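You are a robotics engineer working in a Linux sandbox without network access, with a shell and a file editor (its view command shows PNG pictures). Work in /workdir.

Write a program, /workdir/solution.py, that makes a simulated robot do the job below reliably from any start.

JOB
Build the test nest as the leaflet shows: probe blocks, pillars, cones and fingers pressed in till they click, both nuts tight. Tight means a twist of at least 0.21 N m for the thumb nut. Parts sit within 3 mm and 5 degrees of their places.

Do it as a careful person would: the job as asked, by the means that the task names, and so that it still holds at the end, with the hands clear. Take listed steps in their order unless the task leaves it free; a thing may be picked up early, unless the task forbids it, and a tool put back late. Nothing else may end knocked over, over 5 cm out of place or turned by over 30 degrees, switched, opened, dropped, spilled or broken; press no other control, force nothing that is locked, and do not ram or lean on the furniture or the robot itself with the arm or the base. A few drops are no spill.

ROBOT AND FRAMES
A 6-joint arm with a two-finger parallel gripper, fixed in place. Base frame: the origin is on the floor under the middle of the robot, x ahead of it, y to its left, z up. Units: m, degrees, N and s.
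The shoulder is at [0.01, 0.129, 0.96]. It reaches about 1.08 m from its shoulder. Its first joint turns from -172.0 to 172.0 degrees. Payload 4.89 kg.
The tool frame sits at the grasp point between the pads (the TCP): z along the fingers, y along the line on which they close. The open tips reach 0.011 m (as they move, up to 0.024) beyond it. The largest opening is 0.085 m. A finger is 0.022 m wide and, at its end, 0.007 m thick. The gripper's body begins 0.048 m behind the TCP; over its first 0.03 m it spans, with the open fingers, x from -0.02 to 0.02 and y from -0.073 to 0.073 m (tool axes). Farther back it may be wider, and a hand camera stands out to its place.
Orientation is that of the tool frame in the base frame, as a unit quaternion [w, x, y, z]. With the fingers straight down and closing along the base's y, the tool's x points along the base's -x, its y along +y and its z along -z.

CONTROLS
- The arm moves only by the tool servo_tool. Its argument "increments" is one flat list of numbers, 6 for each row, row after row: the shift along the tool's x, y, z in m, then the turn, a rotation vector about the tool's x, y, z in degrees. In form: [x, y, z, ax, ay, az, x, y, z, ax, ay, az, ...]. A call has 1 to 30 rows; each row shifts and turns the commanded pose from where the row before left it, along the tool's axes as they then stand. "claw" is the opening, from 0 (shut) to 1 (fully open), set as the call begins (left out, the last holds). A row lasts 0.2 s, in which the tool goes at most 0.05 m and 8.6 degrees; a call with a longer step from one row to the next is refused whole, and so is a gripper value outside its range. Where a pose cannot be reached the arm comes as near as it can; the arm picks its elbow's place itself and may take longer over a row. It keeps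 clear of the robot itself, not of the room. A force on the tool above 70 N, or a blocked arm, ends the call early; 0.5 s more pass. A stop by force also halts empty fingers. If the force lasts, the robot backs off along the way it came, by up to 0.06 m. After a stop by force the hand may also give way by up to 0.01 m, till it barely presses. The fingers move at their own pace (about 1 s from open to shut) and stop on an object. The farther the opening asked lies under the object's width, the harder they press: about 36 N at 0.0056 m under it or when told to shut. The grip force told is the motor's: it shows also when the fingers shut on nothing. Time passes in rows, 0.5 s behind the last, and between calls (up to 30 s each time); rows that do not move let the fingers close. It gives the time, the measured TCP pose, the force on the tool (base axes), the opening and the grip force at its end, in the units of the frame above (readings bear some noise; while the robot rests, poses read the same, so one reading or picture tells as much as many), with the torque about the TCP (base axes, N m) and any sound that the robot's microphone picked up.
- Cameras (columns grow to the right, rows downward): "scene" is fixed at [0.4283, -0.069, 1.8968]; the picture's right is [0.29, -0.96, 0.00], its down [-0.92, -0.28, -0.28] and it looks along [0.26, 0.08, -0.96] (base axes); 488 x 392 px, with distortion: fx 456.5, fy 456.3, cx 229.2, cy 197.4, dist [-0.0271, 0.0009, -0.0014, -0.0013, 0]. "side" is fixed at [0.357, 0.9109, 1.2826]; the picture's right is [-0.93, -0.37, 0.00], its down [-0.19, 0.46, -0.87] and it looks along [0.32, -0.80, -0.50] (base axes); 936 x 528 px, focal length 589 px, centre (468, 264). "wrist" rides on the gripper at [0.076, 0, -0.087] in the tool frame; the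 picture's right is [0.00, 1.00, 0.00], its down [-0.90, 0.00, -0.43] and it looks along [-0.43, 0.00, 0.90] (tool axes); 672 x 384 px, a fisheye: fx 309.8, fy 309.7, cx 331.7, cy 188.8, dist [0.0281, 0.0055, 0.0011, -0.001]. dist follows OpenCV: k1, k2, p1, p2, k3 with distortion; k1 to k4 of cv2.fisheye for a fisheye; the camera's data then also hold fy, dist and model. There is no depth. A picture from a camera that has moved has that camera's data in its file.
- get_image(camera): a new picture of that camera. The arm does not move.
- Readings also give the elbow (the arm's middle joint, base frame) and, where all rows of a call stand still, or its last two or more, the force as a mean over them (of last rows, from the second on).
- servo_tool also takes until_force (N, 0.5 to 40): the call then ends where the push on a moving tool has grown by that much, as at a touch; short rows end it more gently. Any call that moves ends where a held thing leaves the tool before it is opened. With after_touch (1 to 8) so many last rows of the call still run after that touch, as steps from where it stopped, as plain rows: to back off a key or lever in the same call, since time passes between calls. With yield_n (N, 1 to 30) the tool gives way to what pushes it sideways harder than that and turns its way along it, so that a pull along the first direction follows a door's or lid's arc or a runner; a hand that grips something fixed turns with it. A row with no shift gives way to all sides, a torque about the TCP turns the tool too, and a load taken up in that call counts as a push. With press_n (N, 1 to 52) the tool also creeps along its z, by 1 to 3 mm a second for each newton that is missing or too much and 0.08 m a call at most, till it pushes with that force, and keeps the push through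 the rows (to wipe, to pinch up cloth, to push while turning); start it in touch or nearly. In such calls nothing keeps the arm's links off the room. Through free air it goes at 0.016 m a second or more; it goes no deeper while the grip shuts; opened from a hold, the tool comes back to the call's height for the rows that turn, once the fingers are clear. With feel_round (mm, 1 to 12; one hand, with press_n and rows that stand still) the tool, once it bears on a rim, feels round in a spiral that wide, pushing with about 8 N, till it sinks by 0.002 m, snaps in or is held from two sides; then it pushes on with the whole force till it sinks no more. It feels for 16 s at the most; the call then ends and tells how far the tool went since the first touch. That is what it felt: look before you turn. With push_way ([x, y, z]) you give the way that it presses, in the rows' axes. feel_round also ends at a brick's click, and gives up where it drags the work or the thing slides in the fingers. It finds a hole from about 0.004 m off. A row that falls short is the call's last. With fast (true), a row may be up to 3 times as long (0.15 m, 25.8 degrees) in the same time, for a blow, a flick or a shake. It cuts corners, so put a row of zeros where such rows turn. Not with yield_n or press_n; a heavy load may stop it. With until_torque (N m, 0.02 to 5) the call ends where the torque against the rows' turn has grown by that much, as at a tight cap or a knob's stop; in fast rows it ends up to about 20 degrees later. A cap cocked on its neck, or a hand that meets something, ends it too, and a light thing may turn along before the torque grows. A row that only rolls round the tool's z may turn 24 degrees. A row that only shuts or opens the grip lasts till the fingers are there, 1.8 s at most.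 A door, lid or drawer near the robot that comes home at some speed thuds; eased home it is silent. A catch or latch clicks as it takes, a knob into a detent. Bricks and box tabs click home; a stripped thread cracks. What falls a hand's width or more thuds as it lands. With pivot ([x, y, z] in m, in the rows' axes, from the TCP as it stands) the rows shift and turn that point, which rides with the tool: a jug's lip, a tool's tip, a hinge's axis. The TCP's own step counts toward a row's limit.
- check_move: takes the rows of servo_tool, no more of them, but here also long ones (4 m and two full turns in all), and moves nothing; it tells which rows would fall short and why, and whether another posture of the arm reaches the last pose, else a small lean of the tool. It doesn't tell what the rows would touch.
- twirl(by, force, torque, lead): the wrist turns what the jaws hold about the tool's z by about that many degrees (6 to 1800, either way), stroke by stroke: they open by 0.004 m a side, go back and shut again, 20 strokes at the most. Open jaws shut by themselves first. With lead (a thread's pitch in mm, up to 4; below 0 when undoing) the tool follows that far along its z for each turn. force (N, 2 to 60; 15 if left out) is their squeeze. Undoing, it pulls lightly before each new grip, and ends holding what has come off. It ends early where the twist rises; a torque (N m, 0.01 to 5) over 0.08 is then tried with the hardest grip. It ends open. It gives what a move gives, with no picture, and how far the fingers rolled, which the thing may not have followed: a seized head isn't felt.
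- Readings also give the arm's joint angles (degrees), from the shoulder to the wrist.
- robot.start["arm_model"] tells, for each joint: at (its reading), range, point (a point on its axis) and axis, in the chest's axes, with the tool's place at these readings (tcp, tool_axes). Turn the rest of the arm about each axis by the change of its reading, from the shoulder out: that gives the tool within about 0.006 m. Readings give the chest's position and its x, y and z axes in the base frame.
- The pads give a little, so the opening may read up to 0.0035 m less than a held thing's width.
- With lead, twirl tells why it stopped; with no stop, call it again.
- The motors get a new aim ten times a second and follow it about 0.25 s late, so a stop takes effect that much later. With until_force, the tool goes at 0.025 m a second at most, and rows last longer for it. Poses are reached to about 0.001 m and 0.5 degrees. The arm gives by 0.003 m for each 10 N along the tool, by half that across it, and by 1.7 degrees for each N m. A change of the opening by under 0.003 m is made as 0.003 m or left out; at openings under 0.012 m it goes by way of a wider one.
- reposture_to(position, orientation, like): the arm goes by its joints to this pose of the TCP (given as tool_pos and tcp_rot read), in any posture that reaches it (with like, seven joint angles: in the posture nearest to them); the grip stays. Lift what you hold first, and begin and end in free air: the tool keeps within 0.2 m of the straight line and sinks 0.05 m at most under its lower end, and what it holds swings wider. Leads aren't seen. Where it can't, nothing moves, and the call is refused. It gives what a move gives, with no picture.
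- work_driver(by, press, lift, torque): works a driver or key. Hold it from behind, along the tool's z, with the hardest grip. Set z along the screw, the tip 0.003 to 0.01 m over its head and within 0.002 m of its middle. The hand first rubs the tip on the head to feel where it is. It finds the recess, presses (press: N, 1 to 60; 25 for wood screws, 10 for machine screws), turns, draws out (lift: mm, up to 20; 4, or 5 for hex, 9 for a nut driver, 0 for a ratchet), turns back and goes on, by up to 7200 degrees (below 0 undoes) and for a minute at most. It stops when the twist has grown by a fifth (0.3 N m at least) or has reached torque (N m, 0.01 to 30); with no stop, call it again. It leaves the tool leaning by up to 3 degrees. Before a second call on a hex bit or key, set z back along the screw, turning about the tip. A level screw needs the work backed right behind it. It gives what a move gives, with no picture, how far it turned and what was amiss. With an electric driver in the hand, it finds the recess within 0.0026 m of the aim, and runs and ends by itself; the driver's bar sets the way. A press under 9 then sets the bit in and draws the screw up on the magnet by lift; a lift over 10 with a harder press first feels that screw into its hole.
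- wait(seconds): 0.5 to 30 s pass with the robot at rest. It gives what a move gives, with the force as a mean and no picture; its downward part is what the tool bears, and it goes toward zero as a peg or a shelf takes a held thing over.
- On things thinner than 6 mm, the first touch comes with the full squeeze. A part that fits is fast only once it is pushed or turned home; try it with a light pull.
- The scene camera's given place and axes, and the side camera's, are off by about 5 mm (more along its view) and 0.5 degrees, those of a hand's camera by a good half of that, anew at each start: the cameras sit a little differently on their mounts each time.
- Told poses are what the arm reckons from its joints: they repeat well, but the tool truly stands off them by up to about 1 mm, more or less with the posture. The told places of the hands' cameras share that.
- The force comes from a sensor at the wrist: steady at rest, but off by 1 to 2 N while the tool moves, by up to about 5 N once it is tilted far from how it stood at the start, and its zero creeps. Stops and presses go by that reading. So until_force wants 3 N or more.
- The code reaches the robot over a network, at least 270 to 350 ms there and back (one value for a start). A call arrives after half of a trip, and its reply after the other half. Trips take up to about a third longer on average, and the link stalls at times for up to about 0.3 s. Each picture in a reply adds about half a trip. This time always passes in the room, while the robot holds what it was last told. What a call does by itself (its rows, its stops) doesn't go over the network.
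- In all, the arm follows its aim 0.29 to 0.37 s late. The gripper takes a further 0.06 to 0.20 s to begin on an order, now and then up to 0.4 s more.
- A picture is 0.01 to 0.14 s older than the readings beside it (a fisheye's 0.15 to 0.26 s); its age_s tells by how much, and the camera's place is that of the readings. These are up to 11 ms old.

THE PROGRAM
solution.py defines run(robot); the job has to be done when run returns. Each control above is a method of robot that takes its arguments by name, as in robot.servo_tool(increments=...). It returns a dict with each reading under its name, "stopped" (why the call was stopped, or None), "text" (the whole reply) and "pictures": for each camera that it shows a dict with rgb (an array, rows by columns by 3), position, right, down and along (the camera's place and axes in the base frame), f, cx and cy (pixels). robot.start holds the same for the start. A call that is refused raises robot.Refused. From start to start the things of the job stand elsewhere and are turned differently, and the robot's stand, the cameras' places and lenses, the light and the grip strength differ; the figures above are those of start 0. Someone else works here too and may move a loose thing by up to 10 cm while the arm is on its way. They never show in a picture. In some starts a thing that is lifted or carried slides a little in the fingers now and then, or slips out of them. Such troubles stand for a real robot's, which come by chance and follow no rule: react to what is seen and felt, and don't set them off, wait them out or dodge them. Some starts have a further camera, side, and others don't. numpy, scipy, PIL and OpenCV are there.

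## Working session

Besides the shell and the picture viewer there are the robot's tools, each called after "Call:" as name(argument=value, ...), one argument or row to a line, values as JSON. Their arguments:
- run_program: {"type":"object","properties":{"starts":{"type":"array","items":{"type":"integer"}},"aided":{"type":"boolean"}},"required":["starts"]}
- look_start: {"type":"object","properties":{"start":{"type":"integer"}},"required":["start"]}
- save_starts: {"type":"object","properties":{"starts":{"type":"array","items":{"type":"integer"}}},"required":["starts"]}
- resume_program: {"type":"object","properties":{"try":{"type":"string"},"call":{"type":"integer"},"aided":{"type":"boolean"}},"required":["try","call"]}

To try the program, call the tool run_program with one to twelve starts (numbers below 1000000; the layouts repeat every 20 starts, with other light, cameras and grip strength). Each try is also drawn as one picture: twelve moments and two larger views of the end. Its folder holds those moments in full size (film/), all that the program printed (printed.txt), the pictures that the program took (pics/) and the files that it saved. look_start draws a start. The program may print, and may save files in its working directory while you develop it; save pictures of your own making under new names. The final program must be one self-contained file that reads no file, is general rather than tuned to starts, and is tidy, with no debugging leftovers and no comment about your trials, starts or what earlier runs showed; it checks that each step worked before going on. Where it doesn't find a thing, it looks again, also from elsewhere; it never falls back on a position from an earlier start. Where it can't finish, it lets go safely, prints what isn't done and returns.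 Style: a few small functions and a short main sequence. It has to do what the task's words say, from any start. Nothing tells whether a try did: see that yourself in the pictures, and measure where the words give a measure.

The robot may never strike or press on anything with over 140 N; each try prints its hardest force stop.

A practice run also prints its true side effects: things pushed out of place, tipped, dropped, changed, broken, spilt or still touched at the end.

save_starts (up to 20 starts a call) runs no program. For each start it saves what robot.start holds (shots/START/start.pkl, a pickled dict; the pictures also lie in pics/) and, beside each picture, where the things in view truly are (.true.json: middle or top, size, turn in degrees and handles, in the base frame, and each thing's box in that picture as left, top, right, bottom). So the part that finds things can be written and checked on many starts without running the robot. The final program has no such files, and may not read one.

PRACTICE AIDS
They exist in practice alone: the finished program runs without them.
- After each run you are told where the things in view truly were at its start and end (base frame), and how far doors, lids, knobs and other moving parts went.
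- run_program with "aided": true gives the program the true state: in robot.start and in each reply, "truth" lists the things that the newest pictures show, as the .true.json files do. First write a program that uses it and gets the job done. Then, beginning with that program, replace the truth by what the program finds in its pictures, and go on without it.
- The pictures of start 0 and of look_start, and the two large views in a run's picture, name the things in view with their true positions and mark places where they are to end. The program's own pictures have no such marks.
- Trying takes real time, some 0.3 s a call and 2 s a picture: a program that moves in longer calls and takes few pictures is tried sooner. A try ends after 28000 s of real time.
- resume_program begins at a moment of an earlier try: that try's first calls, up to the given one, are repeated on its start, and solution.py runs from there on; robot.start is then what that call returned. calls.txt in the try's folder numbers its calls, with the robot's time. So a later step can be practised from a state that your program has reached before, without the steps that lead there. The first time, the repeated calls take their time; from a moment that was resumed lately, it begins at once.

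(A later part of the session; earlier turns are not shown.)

```bash
cd /workdir; cat src/b_hand* src/b_parts* src/e_reach* src/f_grasp*
```

```text
# ------------------------------------------------------------------ the hand's shape

CAMERA = pose(np.array([[0, 1, 0], [-0.903, 0, -0.4297], [-0.4297, 0, 0.903]]).T, (76, 0, -87))


def tip(opening):
    """How far the finger tips reach beyond the TCP."""
    return np.sqrt(57.15 ** 2 - (opening / 2 - 6) ** 2) - 33.35


def finger_solids(opening):
    """Convex pieces of both fingers, in the tool frame."""
    inner, end = opening / 2, tip(opening)
    outer = 64 + 12 * opening / 85
    finger = [box(22, 6.5, end - 6, end, 0, inner + 3.25),
              box(22, 12, end - 38, end - 6, 0, inner + 6),
              np.r_[tile(36, 24, end - 41, 0, inner + 12), tile(36, outer - 12, -62, 0, outer / 2 + 6)]]
    return finger + [solid * (1, -1, 1) for solid in finger]


def surface(solids, step):
    """Points all over some convex pieces, about that far apart."""
    points = []
    for solid in solids:
        for a, b, c in solid[ConvexHull(solid).simplices]:
            n = int(max(norm(a - b), norm(b - c), norm(c - a)) / step) + 1
            i, j = np.nonzero(np.tri(n + 1))
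            points.append(a + np.outer(i / n, b - a) + np.outer(j / n, c - b))
    points = np.concatenate(points)
    return np.concatenate([points[np.unique((points / step).round(), axis=0, return_index=True)[1]], *solids])


@cache
def hand_points(opening):
    """Points on the finger pads, on the links that carry them, and on the rest of the hand."""
    fingers = finger_solids(opening)
    links = fingers[2::3] + [box(40, 128 + 24 * opening / 85, -80, -62), box(40, 60, -62, -48)]
    body = [rod(40, -200, -88), box(24, 44, -120, -83, -44), box(34, 30, -116, -80, 84), box(60, 24, -130, -105, 60)]
    return surface(fingers[:2] + fingers[3:5], 2), surface(links, 5), surface(body, 15)


# ------------------------------------------------------------------ the parts

@dataclass(eq=False)
class Stance:
    """A way to rest on a top at z = 0, and the marks that then show: (shade, convex shape), the plainest first."""
    rest: np.ndarray
    marks: list


@dataclass(eq=False)
class Kind:
    """A kind of thing. Its origin lies on the face that it sits on in the nest, z points up."""
    name: str
    solids: list                               # convex pieces, the body first
    stances: list
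    count: int = 1
    large: bool = False
    spots: list = field(default_factory=list)  # (shade, points) that tell which way round it lies
    hold: tuple = ()                           # a plate's: place of the finger tips, turn of the hand, width, drop
    pegs: tuple = ()                           # where along x it has pegs

    @property
    def top(self):
        return np.concatenate(self.solids)[:, 2].max()

    @property
    def peg_length(self):
        return -np.concatenate(self.solids)[:, 2].min()

    @property
    def middle(self):
        return (self.solids[0].min(axis=0) + self.solids[0].max(axis=0)) / 2


@dataclass(eq=False)
class Thing:
    kind: Kind
    marks: list
    pose: np.ndarray
    score: float = 1
    seated: bool = False

    @property
    def middle(self):
        return placed(self.pose, self.kind.middle)


def holes(radius, z, places):
    return [('hole', disc(radius, z, x, y)) for x, y in places]


def on_side(radius):
    return shift(z=radius) @ turn(X, 90)


def large_kind(name, solids, height, marks, hold=()):
    return Kind(name, solids, [Stance(shift(z=height), marks)], large=True, hold=hold)


def block_kind(name, shade, length, width, pitch):
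    body, probes = box(length, width, 0, 21), box(length - 6, width - 6, 21, 31)
    pegs = (-pitch / 2, pitch / 2)
    row = np.linspace(5 - length / 2, length / 2 - 5, 12)
    rests = on_side(width / 2), shift(), shift(z=length / 2) @ turn(Y, 90)
    return Kind(name + ' block', [body, probes] + [rod(2.3, -10, 0, x) for x in pegs],
                [Stance(rest, [(shade, bevelled(body, 0.9))]) for rest in rests], pegs=pegs,
                spots=[('olive', [(x, y, 26.5) for x in row]) for y in (4.5 - width / 2, width / 2 - 4.5)])


def pin_kind(name, shade, solids, radius, count):
    marks = [(shade, solid) for solid in solids]
    return Kind(name, solids, [Stance(on_side(radius), marks), Stance(shift(), marks)], count, pegs=(0,))


RODS = [(-97.6, 0), (97.6, 0)]
PILLAR_HOLES = [(-78, 58), (78, 58), (-78, -58), (78, -58)]
BLOCK_HOLES = [(-40, 28), (-40, 8), (26, 22), (42, 22), (-16, -28), (16, -28)]
CONE_HOLES = [(-40, 61.5), (-69, 30), (40, -61.5), (69, -30)]
FINGER_HOLES = [(-35, 0), (35, 0)]
PILLAR_RACK, CONE_RACK = ([(x, y) for x in (-75, -25, 25, 75)] for y in (-40, -100))
BLOCK_RACK = [(-75, 20), (-75, 40), (-21, 30), (11, 30), (62, 30), (78, 30)]
FINGER_RACK = [(-28, 105.5), (28, 105.5)]
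KNOBS = [rod(9, 8, 30, 92, 50), rod(9, 8, 30, -92, -50)]
WINDOWS = [tile(43.5, 15, 8, 0, -28), tile(17.5, 29.5, 8, -40, 18), tile(29, 21, 8, 34, 22)]
HOLDER_SHAPE = [box(220, 260, -15, 0), box(100, 30, 0, 52, 0, 105.5)]
LEAN = turn(X, 60)

BASE = large_kind('base', [box(230, 160, -21, 0)] + [rod(4, 0, 98, *p) for p in RODS], 21,
                  [('dark', box(230, 160, -21, 0))] + holes(2.85, 0, PILLAR_HOLES) + holes(2.35, 0, BLOCK_HOLES))
HOLDER = large_kind('holder', HOLDER_SHAPE, 15, [('dark', solid) for solid in HOLDER_SHAPE]
                    + holes(3.8, 0, PILLAR_RACK) + holes(3.3, 0, CONE_RACK + BLOCK_RACK) + holes(3.8, 52, FINGER_RACK))
LEAFLET = large_kind('leaflet', [placed(LEAN, box(426, 302, -4, 2, 0, 150)), box(426, 400, 0, 6, 0, 200)], 2,
                     [('dark', placed(LEAN, tile(91, 63, 0, 151.5, 46))),
                      ('white', placed(LEAN, tile(420, 297, 0, 0, 148.5)))])
CARRIER = large_kind('carrier plate', [box(220, 146, 0, 8)] + KNOBS, 16,
                     [('gold', tile(220, 146, 8))] + holes(4.2, 8, RODS) + holes(2.35, 8, CONE_HOLES)
                     + [('hole', knob) for knob in KNOBS] + [('pale', window) for window in WINDOWS],
                     ((0, -54.25, 1.5), 0, 37, 4.5))
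BOARD = large_kind('board', [box(125, 110, 0, 1.6), box(26, 18, 0, 17, -11.3, 30), box(27, 20, 0, 15, -2.4, 11),
                             box(22, 15, 0, 13, 31, 41), box(112, 98, 0, 9)], 16,
                   [('green', np.r_[tile(125, 90, 1.6), tile(105, 110, 1.6)]), ('lime', box(22, 15, 2, 11, 31, 41)),
                    ('gold', box(9, 18, 2, 13, -11.3, 10.5)), ('gold', box(9, 18, 2, 13, 6.5, 12)),
                    ('white', box(10, 25, 2, 8, -50.5, -19))], ((-2.4, 8, 4.6), 90, 26.5, 0))
BAR_TOP = [('olive', tile(226, 30, 12))] + holes(4.2, 12, RODS) + holes(2.9, 12, FINGER_HOLES)
BAR_EDGE = [('olive', box(226, 30, 0, 12))] + BAR_TOP[1:] + [(s, c * (1, -1, 0)) for s, c in BAR_TOP[1:]]
BAR = Kind('press bar', [box(226, 30, 0, 12)],
           [Stance(shift(z=16), BAR_TOP), Stance(shift(), BAR_TOP), Stance(on_side(15), BAR_EDGE)], large=True)
RED = block_kind('red', 'red', 32, 20, 20)
BLUE = block_kind('blue', 'blue', 46, 18, 32)
YELLOW = block_kind('yellow', 'gold', 32, 24, 16)
PILLAR = pin_kind('pillar', 'gold', [rod(7, 0, 25), np.r_[rod(2.75, -7, 0), disc(1.2, -9.4)]], 7, 4)
CONE = pin_kind('cone', 'white', [np.r_[rod(6, 0, 10), disc(2, 20)], np.r_[rod(2.4, -4.5, 0), disc(1, -6.6)]], 6, 4)
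SLEEVE = Kind('sleeve', [rod(10, 0, 40)], [Stance(shift(), [('hole', disc(4.3, 40)), ('white', disc(10, 40))]),
                                           Stance(on_side(10), [('white', rod(10, 0, 40))])], 2)
NUT = Kind('thumb nut', [rod(15, 0, 12)], [Stance(shift(), [('orange', rod(15, 0, 12)), ('hole', disc(4.2, 12))])], 2)
FINGER_SHAPE = [rod(7.5, 0, 13), np.r_[rod(2.8, -42, 0), disc(1, -49.5)]]
FINGER = Kind('finger', FINGER_SHAPE, [Stance(shift(), [('white', FINGER_SHAPE[0])]),
                                       Stance(shift(z=7.4) @ turn(X, 82.5), [('white', solid) for solid in FINGER_SHAPE])], 2, pegs=(0,))
FIXTURES = (HOLDER, BASE, LEAFLET)
LARGE_KINDS = FIXTURES + (CARRIER, BOARD, BAR)
SMALL_KINDS = (RED, BLUE, NUT, YELLOW, PILLAR, FINGER, SLEEVE, CONE)


# ------------------------------------------------------------------ where the arm can go

SHOULDER = np.array([60.0, 0, 960])
UPPER_ARM, FOREARM, SIDESTEP, WRIST, HAND = 425, 392, 134, 100, 242
JOINT_SHELLS = np.array([np.r_[disc(45, -depth), disc(20, -depth)] for depth in (100, 95, 80, 70)])
NO_LOAD = np.zeros((1, 3))
JOINT_RANGES = np.array([(-165, 165), (-90, 107), (12, 159), (-61, 268), (13, 167), (-171, 171)])


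def arm_plane(pan):
    """The normal of the plane that the arm bends in, and the direction in it at an angle from upright."""
    out = np.array([np.cos(pan), np.sin(pan), 0])
    return np.array([-out[1], out[0], 0]), lambda a: np.sin(a) * out + np.cos(a) * Z


def linkage(joints):
    """The tool's pose at these joint angles, and the middles of the joints from the elbow on."""
    pan, lift, elbow, bend, swing, roll = np.radians(joints)
    side, ray = arm_plane(pan)
    ahead, up = ray(lift + elbow - bend + np.pi / 2), ray(lift + elbow - bend)
    chain = SHOULDER + np.cumsum([UPPER_ARM * ray(lift), FOREARM * ray(lift + elbow), SIDESTEP * side, WRIST * ahead], 0)
    z = np.cos(swing) * side - np.sin(swing) * up
    x = -np.cos(roll) * ahead - np.sin(roll) * np.cross(z, ahead)
    return pose(np.c_[x, np.cross(z, x), z], chain[-1] + HAND * z), chain


def joints_for(T):
    """The joint angles for a tool pose, elbow up."""
    x, z = T[:3, 0], T[:3, 2]
    wrist = T[:3, 3] - HAND * z - SHOULDER
    pan = np.arctan2(wrist[1], wrist[0]) - np.arcsin(min(SIDESTEP / np.hypot(*wrist[:2]), 1))
    side, ray = arm_plane(pan)
    pitch = np.arctan2(-z @ ray(np.pi / 2), -z[2])
    ahead = ray(pitch + np.pi / 2)
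    far, high = (wrist - WRIST * ahead) @ np.c_[ray(np.pi / 2), Z]
    elbow = np.arccos(np.clip((far ** 2 + high ** 2 - UPPER_ARM ** 2 - FOREARM ** 2) / (2 * UPPER_ARM * FOREARM), -1, 1))
    lift = np.arctan2(far, high) - np.arctan2(FOREARM * np.sin(elbow), UPPER_ARM + FOREARM * np.cos(elbow))
    return np.degrees([pan, lift, elbow, lift + elbow - pitch, np.arccos(np.clip(z @ side, -1, 1)),
                       np.arctan2(-x @ np.cross(z, ahead), -x @ ahead)])


def in_reach(T):
    joints = joints_for(T)
    return ((joints > JOINT_RANGES[:, 0]) & (joints < JOINT_RANGES[:, 1])).all()


def raised(T, height):
    return shift(z=height) @ T


def steps(A, B, length):
    """Poses on the straight way from A to B, at most that far apart."""
    way = between(A, B)
    count = int(max(norm(way[:3]) / length, norm(way[3:]) / 8)) + 1
    return [A @ twist(way * (i + 1) / count) for i in range(count)]


def swing(A, B, length, straight):
    """Poses on the way from A to B, at most that far apart, turned as if all joints turned evenly.

    The tool goes straight, or else along the arc that those joints give.
    """
    first, last = joints_for(A), joints_for(B)
    count = int(abs(last - first).max() * 6 / length) // 2 + 1
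    while True:
        poses = [linkage(joints)[0] for joints in np.linspace(first, last, count + 1)[1:]]
        if straight:
            poses = [pose(T[:3, :3], place) for T, place in zip(poses, np.linspace(A[:3, 3], B[:3, 3], count + 1)[1:])]
        ways = np.array([between(*pair) for pair in zip([A] + poses, poses)])
        excess = max(norm(ways[:, :3], axis=1).max() / length, norm(ways[:, 3:], axis=1).max() / min(length / 3.5, 8))
        if excess <= 1:
            return poses
        count = int(count * excess) + 1


def is_clear(ground, T, opening, spread):
    """Whether the arm reaches a pose and stands free in it, the finger pads by that much to all sides."""
    if not in_reach(T):
        return False
    pads, links, body = hand_points(round(opening))
    return (ground.clearance(placed(T, pads), spread) > -1.5 and ground.clearance(placed(T, links), spread + 3) > 2
            and ground.clearance(placed(T, body), 15) > 4
            and ground.clearance((linkage(joints_for(T))[1][:, None] + JOINT_SHELLS).reshape(-1, 3), 25) > 0)


def is_roomy(ground, T, opening, load):
    """Whether the hand and its load can pass through a pose with room to spare."""
    return is_clear(ground, raised(T, -15), opening, 12) and ground.clearance(placed(T, load), 12) > 15


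def exits(ground, T, opening, load):
    """Poses with room to spare that a straight line leads to from T, the nearest first."""
    inward = unit((SHOULDER - T[:3, 3]) * (1, 1, 0))
    for rise, pulls in [(r, (0, r / 2, r)) for r in (0, 25, 50, 80, 120, 170, 230)] + [(200, (200,))]:
        for pull in pulls:
            U = shift(*inward * pull + Z * rise) @ T
            if in_reach(U) and (not pull or all(is_clear(ground, P, opening, 2) and ground.clearance(placed(P, load), 2) > 0
                                                for P in steps(T, U, 10))):
                if is_roomy(ground, U, opening, load):
                    yield U
                break


def route(ground, start, goal, opening, load):
    """Poses that lead from start to goal and clear everything, or None. A load goes slowly and, if it can, straight."""
    pairs = product(exits(ground, start, opening, load), exits(ground, goal, opening, load))
    pairs = sorted(pairs, key=lambda pair: norm(pair[0] - start) + norm(pair[1] - goal))
    pace, manners = (47, [False]) if load is NO_LOAD else (20, [True, False])
    for straight, (A, B) in product(manners, pairs):
        if all(is_roomy(ground, T, opening, load) for T in swing(A, B, 20, straight)):
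            return steps(start, A, pace) + swing(A, B, pace, straight) + steps(B, goal, min(pace, 30))
    return None


# ------------------------------------------------------------------ choosing a grasp

DOWN = turn(Y, 180)
TILTS = [side * tilt for tilt in (5, 10, 15, 20, 30, 40, 50, 60) for side in (1, -1)] + [0]


@dataclass
class Grasp:
    hold: np.ndarray   # the tool's pose in the thing's frame
    width: float
    worth: float
    short: float = 0   # how far over its place the thing has to be let go
    rough: bool = False  # the thing may turn as the fingers close
    spread: int = 5    # the room that the pads have around them

    @property
    def opening(self):
        return self.width + (7 if self.spread > 1 else 4.5)

    def pads(self, T):
        """Where the open finger tips are when the thing is at pose T."""
        return placed(T @ self.hold, [(0, side * (self.opening / 2 + 3), tip(self.opening)) for side in (-1, 1)])


def pinches(thing):
    """Where two fingers can close on a thing, in its frame: (direction, width, points of contact midway)."""
    kind, up = thing.kind, thing.pose[2, :3]
    low, high = kind.solids[0].min(axis=0), kind.solids[0].max(axis=0)
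    if is_round(kind):
        line = np.arange(0.5, kind.solids[0][20, 2])[:, None] * Z
        ways = [turn(Z, yaw)[:3, 0] for yaw in range(0, 180, 15)] if abs(up[2]) > 0.9 else [unit(np.cross(Z, up))]
        found = [(way, high[0] - low[0], line) for way in ways]
    else:
        grid = [np.arange(a + 1.5, b, 3) for a, b in zip(low, high)]
        found = [(way, high[k] - low[k], np.array(list(product(*grid[:k], [kind.middle[k]], *grid[k + 1:]))))
                 for k, way in enumerate((X, Y, Z)[:2 + (kind is BAR)])]
    if kind.pegs:
        ends = np.repeat([(x, 0, (kind.top - kind.peg_length) / 2) for x in kind.pegs], 8, axis=0)
        found.append((Z, kind.top + kind.peg_length, ends))
    return [(way, width, contact) for way, width, contact in found if abs(way @ up) < 0.55 and width < 60]


def rough_pinches(thing):
    """Pinches for a round thing that lies hemmed in: askew, or by the ends of its body, above the peg."""
    kind, up = thing.kind, thing.pose[2, :3]
    if not is_round(kind) or abs(up[2]) > 0.5:
        return
    corners, length = np.concatenate(kind.solids), kind.solids[0][20, 2]
    across = unit(np.cross(Z, up)), np.linspace(1, length - 1, 6), 30
    lengthwise = Z, np.repeat([-kind.peg_length, kind.top], 3), 24
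    for (way, stretch, most), share in product((across, lengthwise), (-1, -0.5, 0.5, 1)):
        askew, contact = placed(turn(up, share * most), way), stretch[:, None] * Z
        low, high = (corners @ askew).min(), (corners @ askew).max()
        if high - low < 60:
            yield askew, high - low, contact + askew * ((low + high) / 2 - contact.mean(axis=0) @ askew)
    if kind is PILLAR:
        yield Z, length, np.tile(kind.middle + 5.3 * up, (6, 1))


def plate_grasps(kind):
    (x, y, z), yaw, width, short = kind.hold
    for tilt, flip in product((0, 8, -8, 15, -15), (0, 180)):
        frame = shift(x, y, z) @ turn(Z, yaw + flip) @ DOWN @ turn(Y, tilt)
        yield Grasp(frame @ shift(z=-tip(width) - 11 * np.sin(np.radians(abs(tilt)))), width, 1 - abs(tilt) / 30, short)


def grasps(thing, goal_up, margin, steepest, rough):
    """Ways to hold a thing that is to be set down with its direction goal_up pointing up.

    The pads stay clear of what it rests on now, and by margin of what it will rest on.
    The hand then leans by no more than steepest.
    """
    up, body = thing.pose[2, :3], thing.kind.solids[0]
    floors = [(up, (body @ up).min() + 0.5), (goal_up, (body @ goal_up).min() + margin)]
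    for (across, width, contact), tilt in product((rough_pinches if rough else pinches)(thing), TILTS):
        above_peg = rough and across is Z
        down = unit((up @ across) * across - up)
        frame = pose(np.c_[np.cross(across, down), across, down], contact.mean(axis=0)) @ turn(Y, tilt)
        slant = angle(-frame[:3, 2], goal_up)
        x, _, z = placed(inv(frame), contact).T
        for offset in () if slant > steepest else range(-8, 9) if steepest > 30 else (0,):
            corners = placed(frame, tile(22, width + 13, 0, offset))
            depths = [((corners @ n).min() - level) / -(frame[:3, 2] @ n) for n, level in floors]
            deepest = min(*depths, z.min() + (2 - 11 * abs(np.sin(np.radians(tilt))) if above_peg else 20))
            for depth in deepest - np.array([0, 2.5, 5, 8]):
                firmness = min(np.clip(np.minimum(11 - abs(x - offset), depth - z) / 2, 0, 1).sum() / 12, 1)
                short = max(0.5 - margin - (depths[1] - depth) * np.cos(np.radians(slant)), 0)
                worth = firmness - (tilt ** 2 + slant ** 2) / 30000 - (abs(offset) / 2 + deepest - depth + 3 * short) / 100
                for flip in (0, 180) if firmness > 0.25 else ():
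                    yield Grasp(frame @ shift(offset, 0, depth - tip(width)) @ turn(Z, flip), width, worth, short, rough)


def backed_off(T, distance):
    """A tool pose drawn back upward, square to the line on which the fingers close."""
    return shift(*unit(Z - T[2, 1] * T[:3, 1]) * distance) @ T


def is_workable(ground, T, grasp, spread, rise):
    return (is_clear(ground, T, grasp.opening, spread) and is_clear(ground, T, grasp.width, 1)
            and all(is_clear(ground, backed_off(T, d), grasp.opening, spread) for d in (10, 28, max(rise, 45) + 5)))


def choose_grasp(thing, goals, ground, candidates, rise):
    """The best grasp that can take a thing and bring it to one of these poses: (grasp, goal), or None."""
    candidates = [replace(grasp, spread=spread, worth=grasp.worth - cost)
                  for grasp in candidates for spread, cost in ((5, 0), (3, 0.1), (1, 0.3))]
    dead_ends = Counter()
    for grasp in sorted(candidates, key=lambda grasp: -grasp.worth) if goals else ():
        taking, attitude = thing.pose @ grasp.hold, tuple(grasp.hold[:3, :3].round(2).ravel())
        if dead_ends[attitude] >= 4 or not is_workable(ground, taking, grasp, grasp.spread, 45):
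            continue
        for spread in (8, 2):
            open_to = [goal for goal in goals
                       if is_workable(ground, raised(goal @ grasp.hold, grasp.short), grasp, spread, rise)]
            if open_to:
                return grasp, min(open_to, key=lambda goal: strain(goal @ grasp.hold, taking))
        dead_ends[attitude] += 1
    return None


def strain(T, other, travel=0.3):
    """How far the joints at a pose are from an easy posture, and from those at another pose."""
    joints = joints_for(T)
    return norm((joints - (0, 0, 80, 0, 90, 0)) * (0, 0, 1, 0, 1, 0.3)) + travel * norm(joints - joints_for(other))
```

```bash
cd /workdir; cat src/h_cell* harness.py build.py extra.py
```

```text
# ------------------------------------------------------------------ knowing where things are

SURE = 0.63  # the agreement from which on a small thing counts as seen
UNSEEN = Thing(Kind('all that may stand there', [box(900, 1600, 0, 125, 700), np.r_[
    tile(400, 1600, 0, 960), tile(250, 1600, 260, 1035)]], []), [], shift(z=TABLE))


def camera_poses(target, distance):
    """Tool poses that turn the camera on a point, in groups from straight above to well aslant."""
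    bearing = np.degrees(np.arctan2(target[1], target[0]))
    for lean, sides in ((0, (0,)), (12, (0,)), (24, (0, 60, -60)), (36, (0, 60, -60))):
        yield [shift(*target) @ turn(Z, bearing + side) @ turn(Y, -lean) @ turn(Z, yaw) @ turn(X, 180)
               @ shift(z=-distance) @ turn(X, -8) @ inv(CAMERA) for side in sides for yaw in range(0, 360, 30)]


def dark_clutter(views, things):
    """Points on the rests and trays that stand among the known things."""
    image, places = mosaic(views, Ground([]), 14, 3)
    dark = ndimage.binary_opening(image.max(axis=2) < 0.55, np.ones((3, 3)))
    return places[dark & (Ground(things).at(places, 20) < TABLE + 1)]


class Cell:
    """The arm, its camera, and what is known of the things on the table."""

    def __init__(self, robot):
        self.arm, self.lens = Arm(robot), Lens()
        self.things, self.hints, self.clutter = [], [], ()
        self.misses = []  # where finger tips came down in vain
        self.unclicked = 0  # presses in vain since the last click
        self.held = None  # the thing in the hand, its pose in the tool's frame

    def one(self, kind):
        return next(thing for thing in self.things if thing.kind is kind)

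    def seated(self, kind):
        return sum(thing.seated for thing in self.things if thing.kind is kind)

    def ground(self, without=None):
        return Ground([thing for thing in self.things if thing is not without], self.clutter)

    def tops(self, without=None):
        """The ground that small things may rest on."""
        return Ground([thing for thing in self.things if thing.kind.large and thing.kind is not LEAFLET
                       and thing is not without])

    def go(self, goal, ground):
        """Bring the tool to a pose by a way that clears everything."""
        arm, held = self.arm, self.held
        load = placed(held.pose, surface(held.kind.solids, 10)) if held else NO_LOAD
        poses = route(ground, arm.pose, goal, arm.opening, load)
        if poses is None:
            raise Setback('no free way leads there')
        arm.travel([B for A, B in zip([arm.pose] + poses, poses) if not np.allclose(A, B)] + [goal])

    def picture(self):
        return View(self.arm.robot.get_image(camera='wrist')['pictures']['wrist'], self.lens, self.arm.opening)

    def look(self, target, distance, ground, sides=(0,)):
        """Pictures of a point from as nearly above as the arm can, moved sideways by each of sides."""
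        arm, mark = self.arm, np.array([[*target[:2], max(target[2] + 12, ground.at(target))]])
        for group in camera_poses(target, distance):
            for T in sorted(filter(in_reach, group), key=lambda T: strain(T, arm.pose, 1)):
                stops = [T @ shift(y=side) for side in sides]
                if all(is_roomy(ground, U, arm.opening, NO_LOAD)
                       and ground.in_sight(mark, placed(U, CAMERA[:3, 3]))[0] for U in stops):
                    views = []
                    for U in stops:
                        self.go(U, ground)
                        views.append(self.picture())
                    return views
        return self.look(target, distance + 40, ground, sides) if distance < 400 else []

    def scan(self, stagger):
        """Pictures of the whole table."""
        self.arm.grip(0)
        ground, views, way = Ground(self.things + [UNSEEN]), [], -1 if self.arm.pose[1, 3] > 0 else 1
        for x in (450, 630, 810):
            for y in range(-520, 560, 210)[::way]:
                views += self.look(np.array([x + stagger / 2, y + stagger, TABLE]), 330, ground)
            way = -way
        tint = np.median([np.percentile(view.rgb[40:230, 100:570], 70, axis=(0, 1)) for view in views], axis=0)
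        self.lens.tint = tint / tint.mean()
        return views

    def take_stock(self, views, kinds):
        """Find all loose things of these kinds anew in pictures of the whole table."""
        self.things = [thing for thing in self.things if thing.seated or thing.kind not in kinds]
        self.hints = [hint for hint in self.hints if hint.kind not in kinds]
        ground, mosaics = Ground([]) if kinds[0].large else self.tops(), {}
        for kind in kinds:
            missing = kind.count - sum(thing.kind is kind for thing in self.things)
            found = search(kind, views, self.things, ground, mosaics)[:missing + 4] if missing else []
            sure = [thing for thing in found[:missing] if thing.score > 0.44]
            if missing and not sure and kind in FIXTURES:
                raise Setback(f'the {kind.name} was not found')
            self.things += sure
            self.hints += [thing for thing in found[len(sure):] if thing.score > 0.25]

    def survey(self, stagger=0):
        views = self.scan(stagger)
        if not self.lens.calibrated:
            self.take_stock(views, FIXTURES)
            self.calibrate()
        self.take_stock(views, LARGE_KINDS)
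        for kind in FIXTURES:
            self.one(kind).seated = True
        self.take_stock(views, SMALL_KINDS)
        self.clutter = dark_clutter(views, self.things)

    def calibrate(self):
        """Learn how the camera sits on its mount, from pictures of the base taken from all sides."""
        base, ground, views = self.one(BASE), self.ground(), []
        above = [T for distance, lean, first in ((230, 0, 0), (300, 2, 1))
                 for T in list(camera_poses(base.middle, distance))[lean][first:12:3]
                 if is_roomy(ground, T, self.arm.opening, NO_LOAD)]
        for T in sorted(above, key=lambda T: joints_for(T)[5]):
            self.go(T, ground)
            views.append(self.picture())
        body, holes = base.marks[:1], base.marks[1:]
        T = fit(body, base.pose, views, (10, 10, 0, 0, 0, 5), 10, mount_slack=(3, 3, 0, 0.1, 0.1, 0.1))
        for reach in (4, 2, 2):
            T = fit(holes, T, views, (3, 3, 0, 0, 0, 1), reach, mount_slack=(3, 3, 3, 0.4, 0.4, 0.4))
            T = max(T, T @ turn(Z, 180), key=lambda T: agreement(holes, T, views))
        if agreement(holes, T, views) < 0.5:
            self.lens.mount = np.eye(4)
            raise Setback('the holes of the base were not made out')
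        base.pose, base.seated, self.lens.calibrated = T, True, True

    def inspect(self, thing, least=SURE, chase=True):
        """Look closely where a thing was seen. Gives the thing as it is now, or None if it is gone."""
        large = thing.kind.large
        self.arm.grip(0)
        views = self.look(thing.middle, 240 if large else 175, self.ground(), (-45, 45) if large else (-35, 35))
        self.track(views)
        self.things = [other for other in self.things if other is not thing]
        self.hints = [hint for hint in self.hints if hint is not thing]
        if not views:
            return None
        tops, least = self.tops(), least - 0.15 * large
        found = identify(thing, views, tops, 9)
        if found.score < 0.75 - 0.2 * large:
            nearby = search(thing.kind, views, self.things, Ground([]) if large else tops, {})[:2]
            found = max([found] + [identify(other, views, tops, 3) for other in nearby], key=lambda other: other.score)
        if found.score < least - 0.1 or any(is_same_place(found, other) for other in self.things):
            return None
        self.things.append(found)
        if chase and norm(found.middle - thing.middle) > 30:
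            return self.inspect(found, least, False)
        if found.score < least:
            self.hints.append(self.things.pop())
            return None
        self.review_neighbours(found, views, tops)
        return found

    def review_neighbours(self, thing, views, tops):
        for other in self.things:
            if other is not thing and not other.kind.large and not other.seated and norm(other.middle - thing.middle) < 70:
                fresh = identify(other, views, tops, 4.5)
                if fresh.score > SURE and not is_same_place(fresh, thing):
                    other.marks, other.pose, other.score = fresh.marks, fresh.pose, fresh.score

    def track(self, views):
        """Follow the holder and the base, which slide under a push, with all that sits on them."""
        for host in (self.one(HOLDER), self.one(BASE)):
            if any(norm((view.pose[:3, 3] - host.middle)[:2]) < 180 for view in views):
                ground = self.ground(host)
                seen = refined(host, views, ground)
                if seen.score > max(0.6, agreement(host.marks, host.pose, views, ground) + 0.15 + 0.15 * (host.kind is BASE)):
                    change = seen.pose @ inv(host.pose)
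                    for thing in [thing for thing in self.things if covers(host, thing.middle) and thing.middle[2] > TABLE + 7]:
                        thing.pose = change @ thing.pose

    def relocate(self, host):
        self.arm.grip(0)
        self.track(self.look(host.middle, 240, self.ground(), (-45, 45)))

    def missed(self, thing):
        """How often the fingers have tried in vain to take a thing where it is."""
        return sum(norm(miss - thing.middle) < 30 for miss in self.misses) // 2

    def loose(self, kind):
        """Loose things of a kind as they were last seen, the handiest first, and then what else may be one."""
        things = [thing for thing in self.things if thing.kind is kind and not thing.seated]
        things.sort(key=lambda thing: -thing.score - (abs(thing.pose[2, 2]) > 0.9) - covers(self.one(BASE), thing.middle))
        hints = [hint for hint in self.hints if hint.kind is kind]
        return sorted(things + hints, key=self.missed)


# ================= dev harness
import sys, pickle, time, base64, traceback
np.set_printoptions(precision=1, suppress=True, linewidth=200)
_KINDS = {k.name: k for k in LARGE_KINDS + SMALL_KINDS}
_S = dict(calls=0, pics=0, t=0, step=-1)
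_CAP = 5000
_STD = ('t','tool_pos','tcp_rot','wrist_force','ft_torque','opening','grip_force','joint angles','elbow','chest position','chest axes',"joints allow a turn about the tool's z of")
def _ser(ts): return [(t.kind.name, [s.marks is t.marks for s in t.kind.stances].index(True), t.pose, float(t.score), t.seated) for t in ts]
def _des(L): return [Thing(_KINDS[a], _KINDS[a].stances[i].marks, T, s, se) for a, i, T, s, se in L]
def _d(t): return 'None' if t is None else '%s %s tilt%.0f yaw%.0f sc%.2f' % (t.kind.name, t.middle, angle(t.pose[:3, 2], Z), np.degrees(np.arctan2(*t.pose[1::-1, 0 if is_upright(t) else 2])), t.score)
class _Robot:
    def __init__(s, r): s.r = r; s.start = r.start; s.Refused = r.Refused
    def __getattr__(s, name):
        def f(**kw):
            _S['calls'] += 1
            if time.time() - _S['t0'] > _CAP and _S['step'] < 18: raise KeyboardInterrupt('cap time')
            o = getattr(s.r, name)(**kw)
            if name == 'get_image':
                _S['pics'] += 1; _S['truth'] = o.get('truth'); return o
            _S['t'] = o['t']
            extra = [l for l in o['text'].split('\n') if l.split(':')[0] not in _STD]
            k = {a: b for a, b in kw.items() if a not in ('increments', 'push_way')}
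            if 'claw' in k: k['claw'] = round(k['claw'] * 85, 1)
            print('   %s c%d t%.0f n%d %s p%s F%s M%s o%.1f %s %s' % ('.' if not k and not extra else '-', _S['calls'], o['t'], len(kw.get('increments', ())) // 6, k or '', 1000 * np.array(o['tool_pos']), o['wrist_force'], o['ft_torque'], 1000 * o['opening'], o['stopped'] or '', ' | '.join(extra)))
            return o
        return f
def _wrap(owner, name, after):
    f = getattr(owner, name) if owner else globals()[name]
    def g(*a, **k):
        r = f(*a, **k); after(r, *a, **k); return r
    setattr(owner, name, g) if owner else globals().__setitem__(name, g)
_LOG = []
def _state(cell): return dict(things=_ser(cell.things), hints=_ser(cell.hints), clutter=np.float32(cell.clutter), mount=cell.lens.mount, tint=cell.lens.tint, misses=cell.misses, unclicked=cell.unclicked)
def _pic(v, cell):
    v.n = _S['pics']; pickle.dump(dict(rgb=v.rgb, told=v.told, focal=v.focal, middle=v.middle, bend=v.bend, free=np.packbits(v.free), state={k: x for k, x in _state(cell).items() if k != 'clutter'}, held=_ser([cell.held]) if cell.held else None, tool=cell.arm.pose, opening=cell.arm.opening), open('p%d.pkl' % v.n, 'wb'))
_wrap(Cell, 'picture', _pic)
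_inspect = Cell.inspect
def _insp(cell, t, *a):
    d = _d(t); r = _inspect(cell, t, *a)
    print('  inspect p%d' % _S['pics'], d, '->', _d(r), '' if r else '(%s)' % _d(_S.get('ident'))); pickle.dump(_ser([r] if r else []), open('r%d.pkl' % _S['pics'], 'wb')); _tr(r)
    return r
Cell.inspect = _insp
_wrap(None, 'identify', lambda r, *a: _S.__setitem__('ident', r))
_track = Cell.track
def _trk(cell, views):
    A = [cell.one(k).pose for k in (HOLDER, BASE)]; _track(cell, views)
    for k, T in zip((HOLDER, BASE), A):
        if not np.allclose(T, cell.one(k).pose): print('  track', k.name, between(T, cell.one(k).pose))
Cell.track = _trk
def _cap(name, n):
    _S[name] = _S.get(name, 0) + 1
    if _S[name] > n: raise KeyboardInterrupt('cap ' + name)
_wrap(Cell, 'survey', lambda *a: _cap('surveys', 5))
_wrap(Cell, 'survey', lambda r, cell, *a: print('  survey p%d mount' % _S['pics'], between(np.eye(4), cell.lens.mount), *['\n    ' + _d(t) for t in cell.things], '\n    hints', [(t.kind.name, round(float(t.score), 2)) for t in cell.hints]))
_carry = carry_out
def carry_out(cell, m):
    _logmove(m); _cap('moves%d' % _S['step'], 10); _carry(cell, m)
_logmove = (lambda m: print('  move', m.thing.kind.name, m.finish.__name__, 'goal', m.goal[:3, 3], 'up%.1f' % m.goal[2, 2], 'rough' * m.grasp.rough, 'w%.0f worth%.2f short%.1f spread%d' % (m.grasp.width, m.grasp.worth, m.grasp.short, m.grasp.spread), 'pick tilt%.0f cam%.1f' % (angle((m.thing.pose @ m.grasp.hold)[:3, 2], -Z), (m.thing.pose @ m.grasp.hold)[2, 0]), 'slant%.0f' % angle((m.goal @ m.grasp.hold)[:3, 2], -Z), 'at', (m.thing.pose @ m.grasp.hold)[:3, 3]))
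_aim = aim
_wrap(None, 'fit', lambda r, marks, T, views, *a, **k: _S.__setitem__('fit', (marks, T, r, views)))
def aim(cell, move, *a):
    T = _aim(cell, move, *a); m, A, B, V = _S['fit']
    print('  aim p%d held' % _S['pics'], between(A, B), 'sc%.2f>%.2f' % (agreement(m, A, V), agreement(m, B, V)), 'T', T[:3, 3])
    _tr(replace(cell.held, pose=A))
    pickle.dump(_ser([replace(cell.held, pose=cell.arm.pose @ cell.held.pose), move.host]), open('r%d.pkl' % _S['pics'], 'wb'))
    return T
def _tr(t):
    if t is None or not _S.get('truth'): return
    P = placed(t.pose, np.concatenate(t.kind.solids)); c = (P.min(0) + P.max(0)) / 2
    L = [x for x in _S['truth'] if t.kind.name.split()[0] in x['name']]
    if L:
        x = min(L, key=lambda x: norm(1000 * np.array(x['centre']) - c)); print('  truth', x['name'], 1000 * np.array(x['centre']) - c, 'tilt', x.get('tilt'), 'size', x.get('size'))
_install = install
def install(cell, kind, *a):
    _S['step'] += 1
    if _S['step'] < _FROM: return
    print('STEP %d %s c%d t%.0f real%.0f cpu%.0f' % (_S['step'], kind.name, _S['calls'], _S['t'], time.time() - _S['t0'], time.process_time()))
    pickle.dump((_state(cell), _S['calls'], _S['pics']), open('state%d.pkl' % _S['step'], 'wb'))
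    if _S['step'] >= _TO: raise KeyboardInterrupt
    return _install(cell, kind, *a)
if _STATE:
    _survey = Cell.survey
    def _load(cell, *a):
        st, _S['calls'], _ = pickle.loads(base64.b64decode(_STATE))
        cell.things, cell.hints, cell.clutter = _des(st['things']), _des(st['hints']), st['clutter']
        cell.misses, cell.unclicked = st.get('misses', []), st.get('unclicked', 0)
        for k in FIXTURES: cell.one(k).seated = True
        cell.lens.mount, cell.lens.tint, cell.lens.calibrated = st['mount'], st['tint'], True
        Cell.survey = _survey
    Cell.survey = _load
_run = run
def run(robot):
    out = sys.stdout; sys.stdout = open('out.txt', 'w', buffering=1); _S['t0'] = time.time(); end = 'end'
    try:
        _run(_Robot(robot))
    except KeyboardInterrupt as e:
        end = str(e) or end
    except Exception as e:
        end = repr(e); isinstance(e, Setback) or traceback.print_exc(file=sys.stdout)
    if robot.start.get('truth'):
        o = robot.get_image(camera='wrist'); pickle.dump(o.get('truth'), open('endtruth.pkl', 'wb'))
    print('END step %d t%.0f real%.0f cpu%.0f %s' % (_S['step'], _S['t'], time.time() - _S['t0'], time.process_time(), end))
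    sys.stdout = out; print('step', _S['step'], end)
"""build.py final | dev [to] | resume RUN STEP [to]"""
import sys,glob,base64,pickle
src=''.join(open(f).read() for f in sorted(glob.glob('/workdir/src/*.py')))
a=[x for x in sys.argv[1:] if x!='x']; EXTRA='x' in sys.argv
if a[0]!='final':
    state,fr=None,0
    if a[0]=='resume':
        raw=open(f'/workdir/runs/{a[1]}/state{a[2]}.pkl','rb').read(); state=base64.b64encode(raw).decode(); fr=int(a[2]); print('call',pickle.loads(raw)[1]); a=a[2:]
    src+=f'\n_STATE,_FROM,_TO={state!r},{fr},{int(a[1]) if len(a)>1 else 99}\n'+(open('/workdir/extra.py').read() if EXTRA else '')+open('/workdir/harness.py').read()
compile(src,'s','exec'); open('/workdir/solution.py','w').write(src)

def _err(T, arm):
    d = between(T, arm.pose); return '(%.1f %.1f %.1f|%.2f %.2f %.2f)' % (d[0], d[1], -d[2], *d[3:])
def _see(cell):
    arm, held = cell.arm, cell.held
    v, T = cell.picture(), arm.pose @ held.pose
    s = T
    for r in (8, 4): s = fit(held.marks, s, [v], (2, 1, 2, 2, 2, 0.5), r, frame=arm.pose @ shift(z=tip(arm.opening) - 5))
    F = arm.pose @ shift(z=tip(arm.opening) - 5); d = between(F, s @ inv(T) @ F)
    return 'see[%.1f %.1f %.1f|%.1f %.1f %.1f]%.2f' % (*d, agreement(held.marks, s, [v]))
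def run(robot):
    cell = Cell(robot); arm = cell.arm
    find_things(cell)
    for cycle in range(4):
        thing = cell.inspect(cell.one(CARRIER))
        move = plan_next(cell, thing, BASE, shift(z=25))
        pick(cell, move)
        s = 'X%d pickerr%s ' % (cycle, _err(thing.pose @ move.grasp.hold, arm).split('|')[1])
        T = aim(cell, move); s += _see(cell)
        for i in range(3):
            arm.move(raised(T, 76.5)); s += ' ' + _err(T, arm)
        print(s)
        if cycle == 1:
            for name, D in [('x', lambda a: shift(a)), ('y', lambda a: shift(0, a)), ('yaw', lambda a: turn(Z, a * 0.5))]:
                s = 'X scan ' + name
                for a in (-1.8, -1.2, -0.6, 0.6, 1.2, 1.8):
                    G = move.host.pose @ move.goal @ D(a) @ inv(cell.held.pose)
                    arm.move(raised(G, 76.5)); arm.feel_to(raised(G, 68), 3, 0.6)
                    s += ' %.1f:%.0f' % (a, arm.pose[2, 3] - T[2, 3])
                    arm.move(raised(arm.pose, 76.5 - arm.pose[2, 3] + T[2, 3]))
                print(s, _see(cell))
            arm.move(raised(T, 76.5))
        U, s = T, 'X  low'
        for i in range(6):
            stop = arm.feel_to(raised(U, 6), 3.5, 0.8); h = arm.pose[2, 3] - T[2, 3]
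            s += ' f' + _err(T, arm)
            if not stop or h < 8: break
            s += _see(cell)
            if h > 50:
                arm.press(5, 2); s += ' P' + _err(T, arm) + _see(cell)
                U = raised(arm.pose, T[2, 3] - arm.pose[2, 3])
        print(s, _see(cell))
        for i in range(3):
            if not arm.feel_to(raised(U, 85), 8): break
            print('X  up stop', _err(T, arm))
        else: return
        put_back(cell, move)
```

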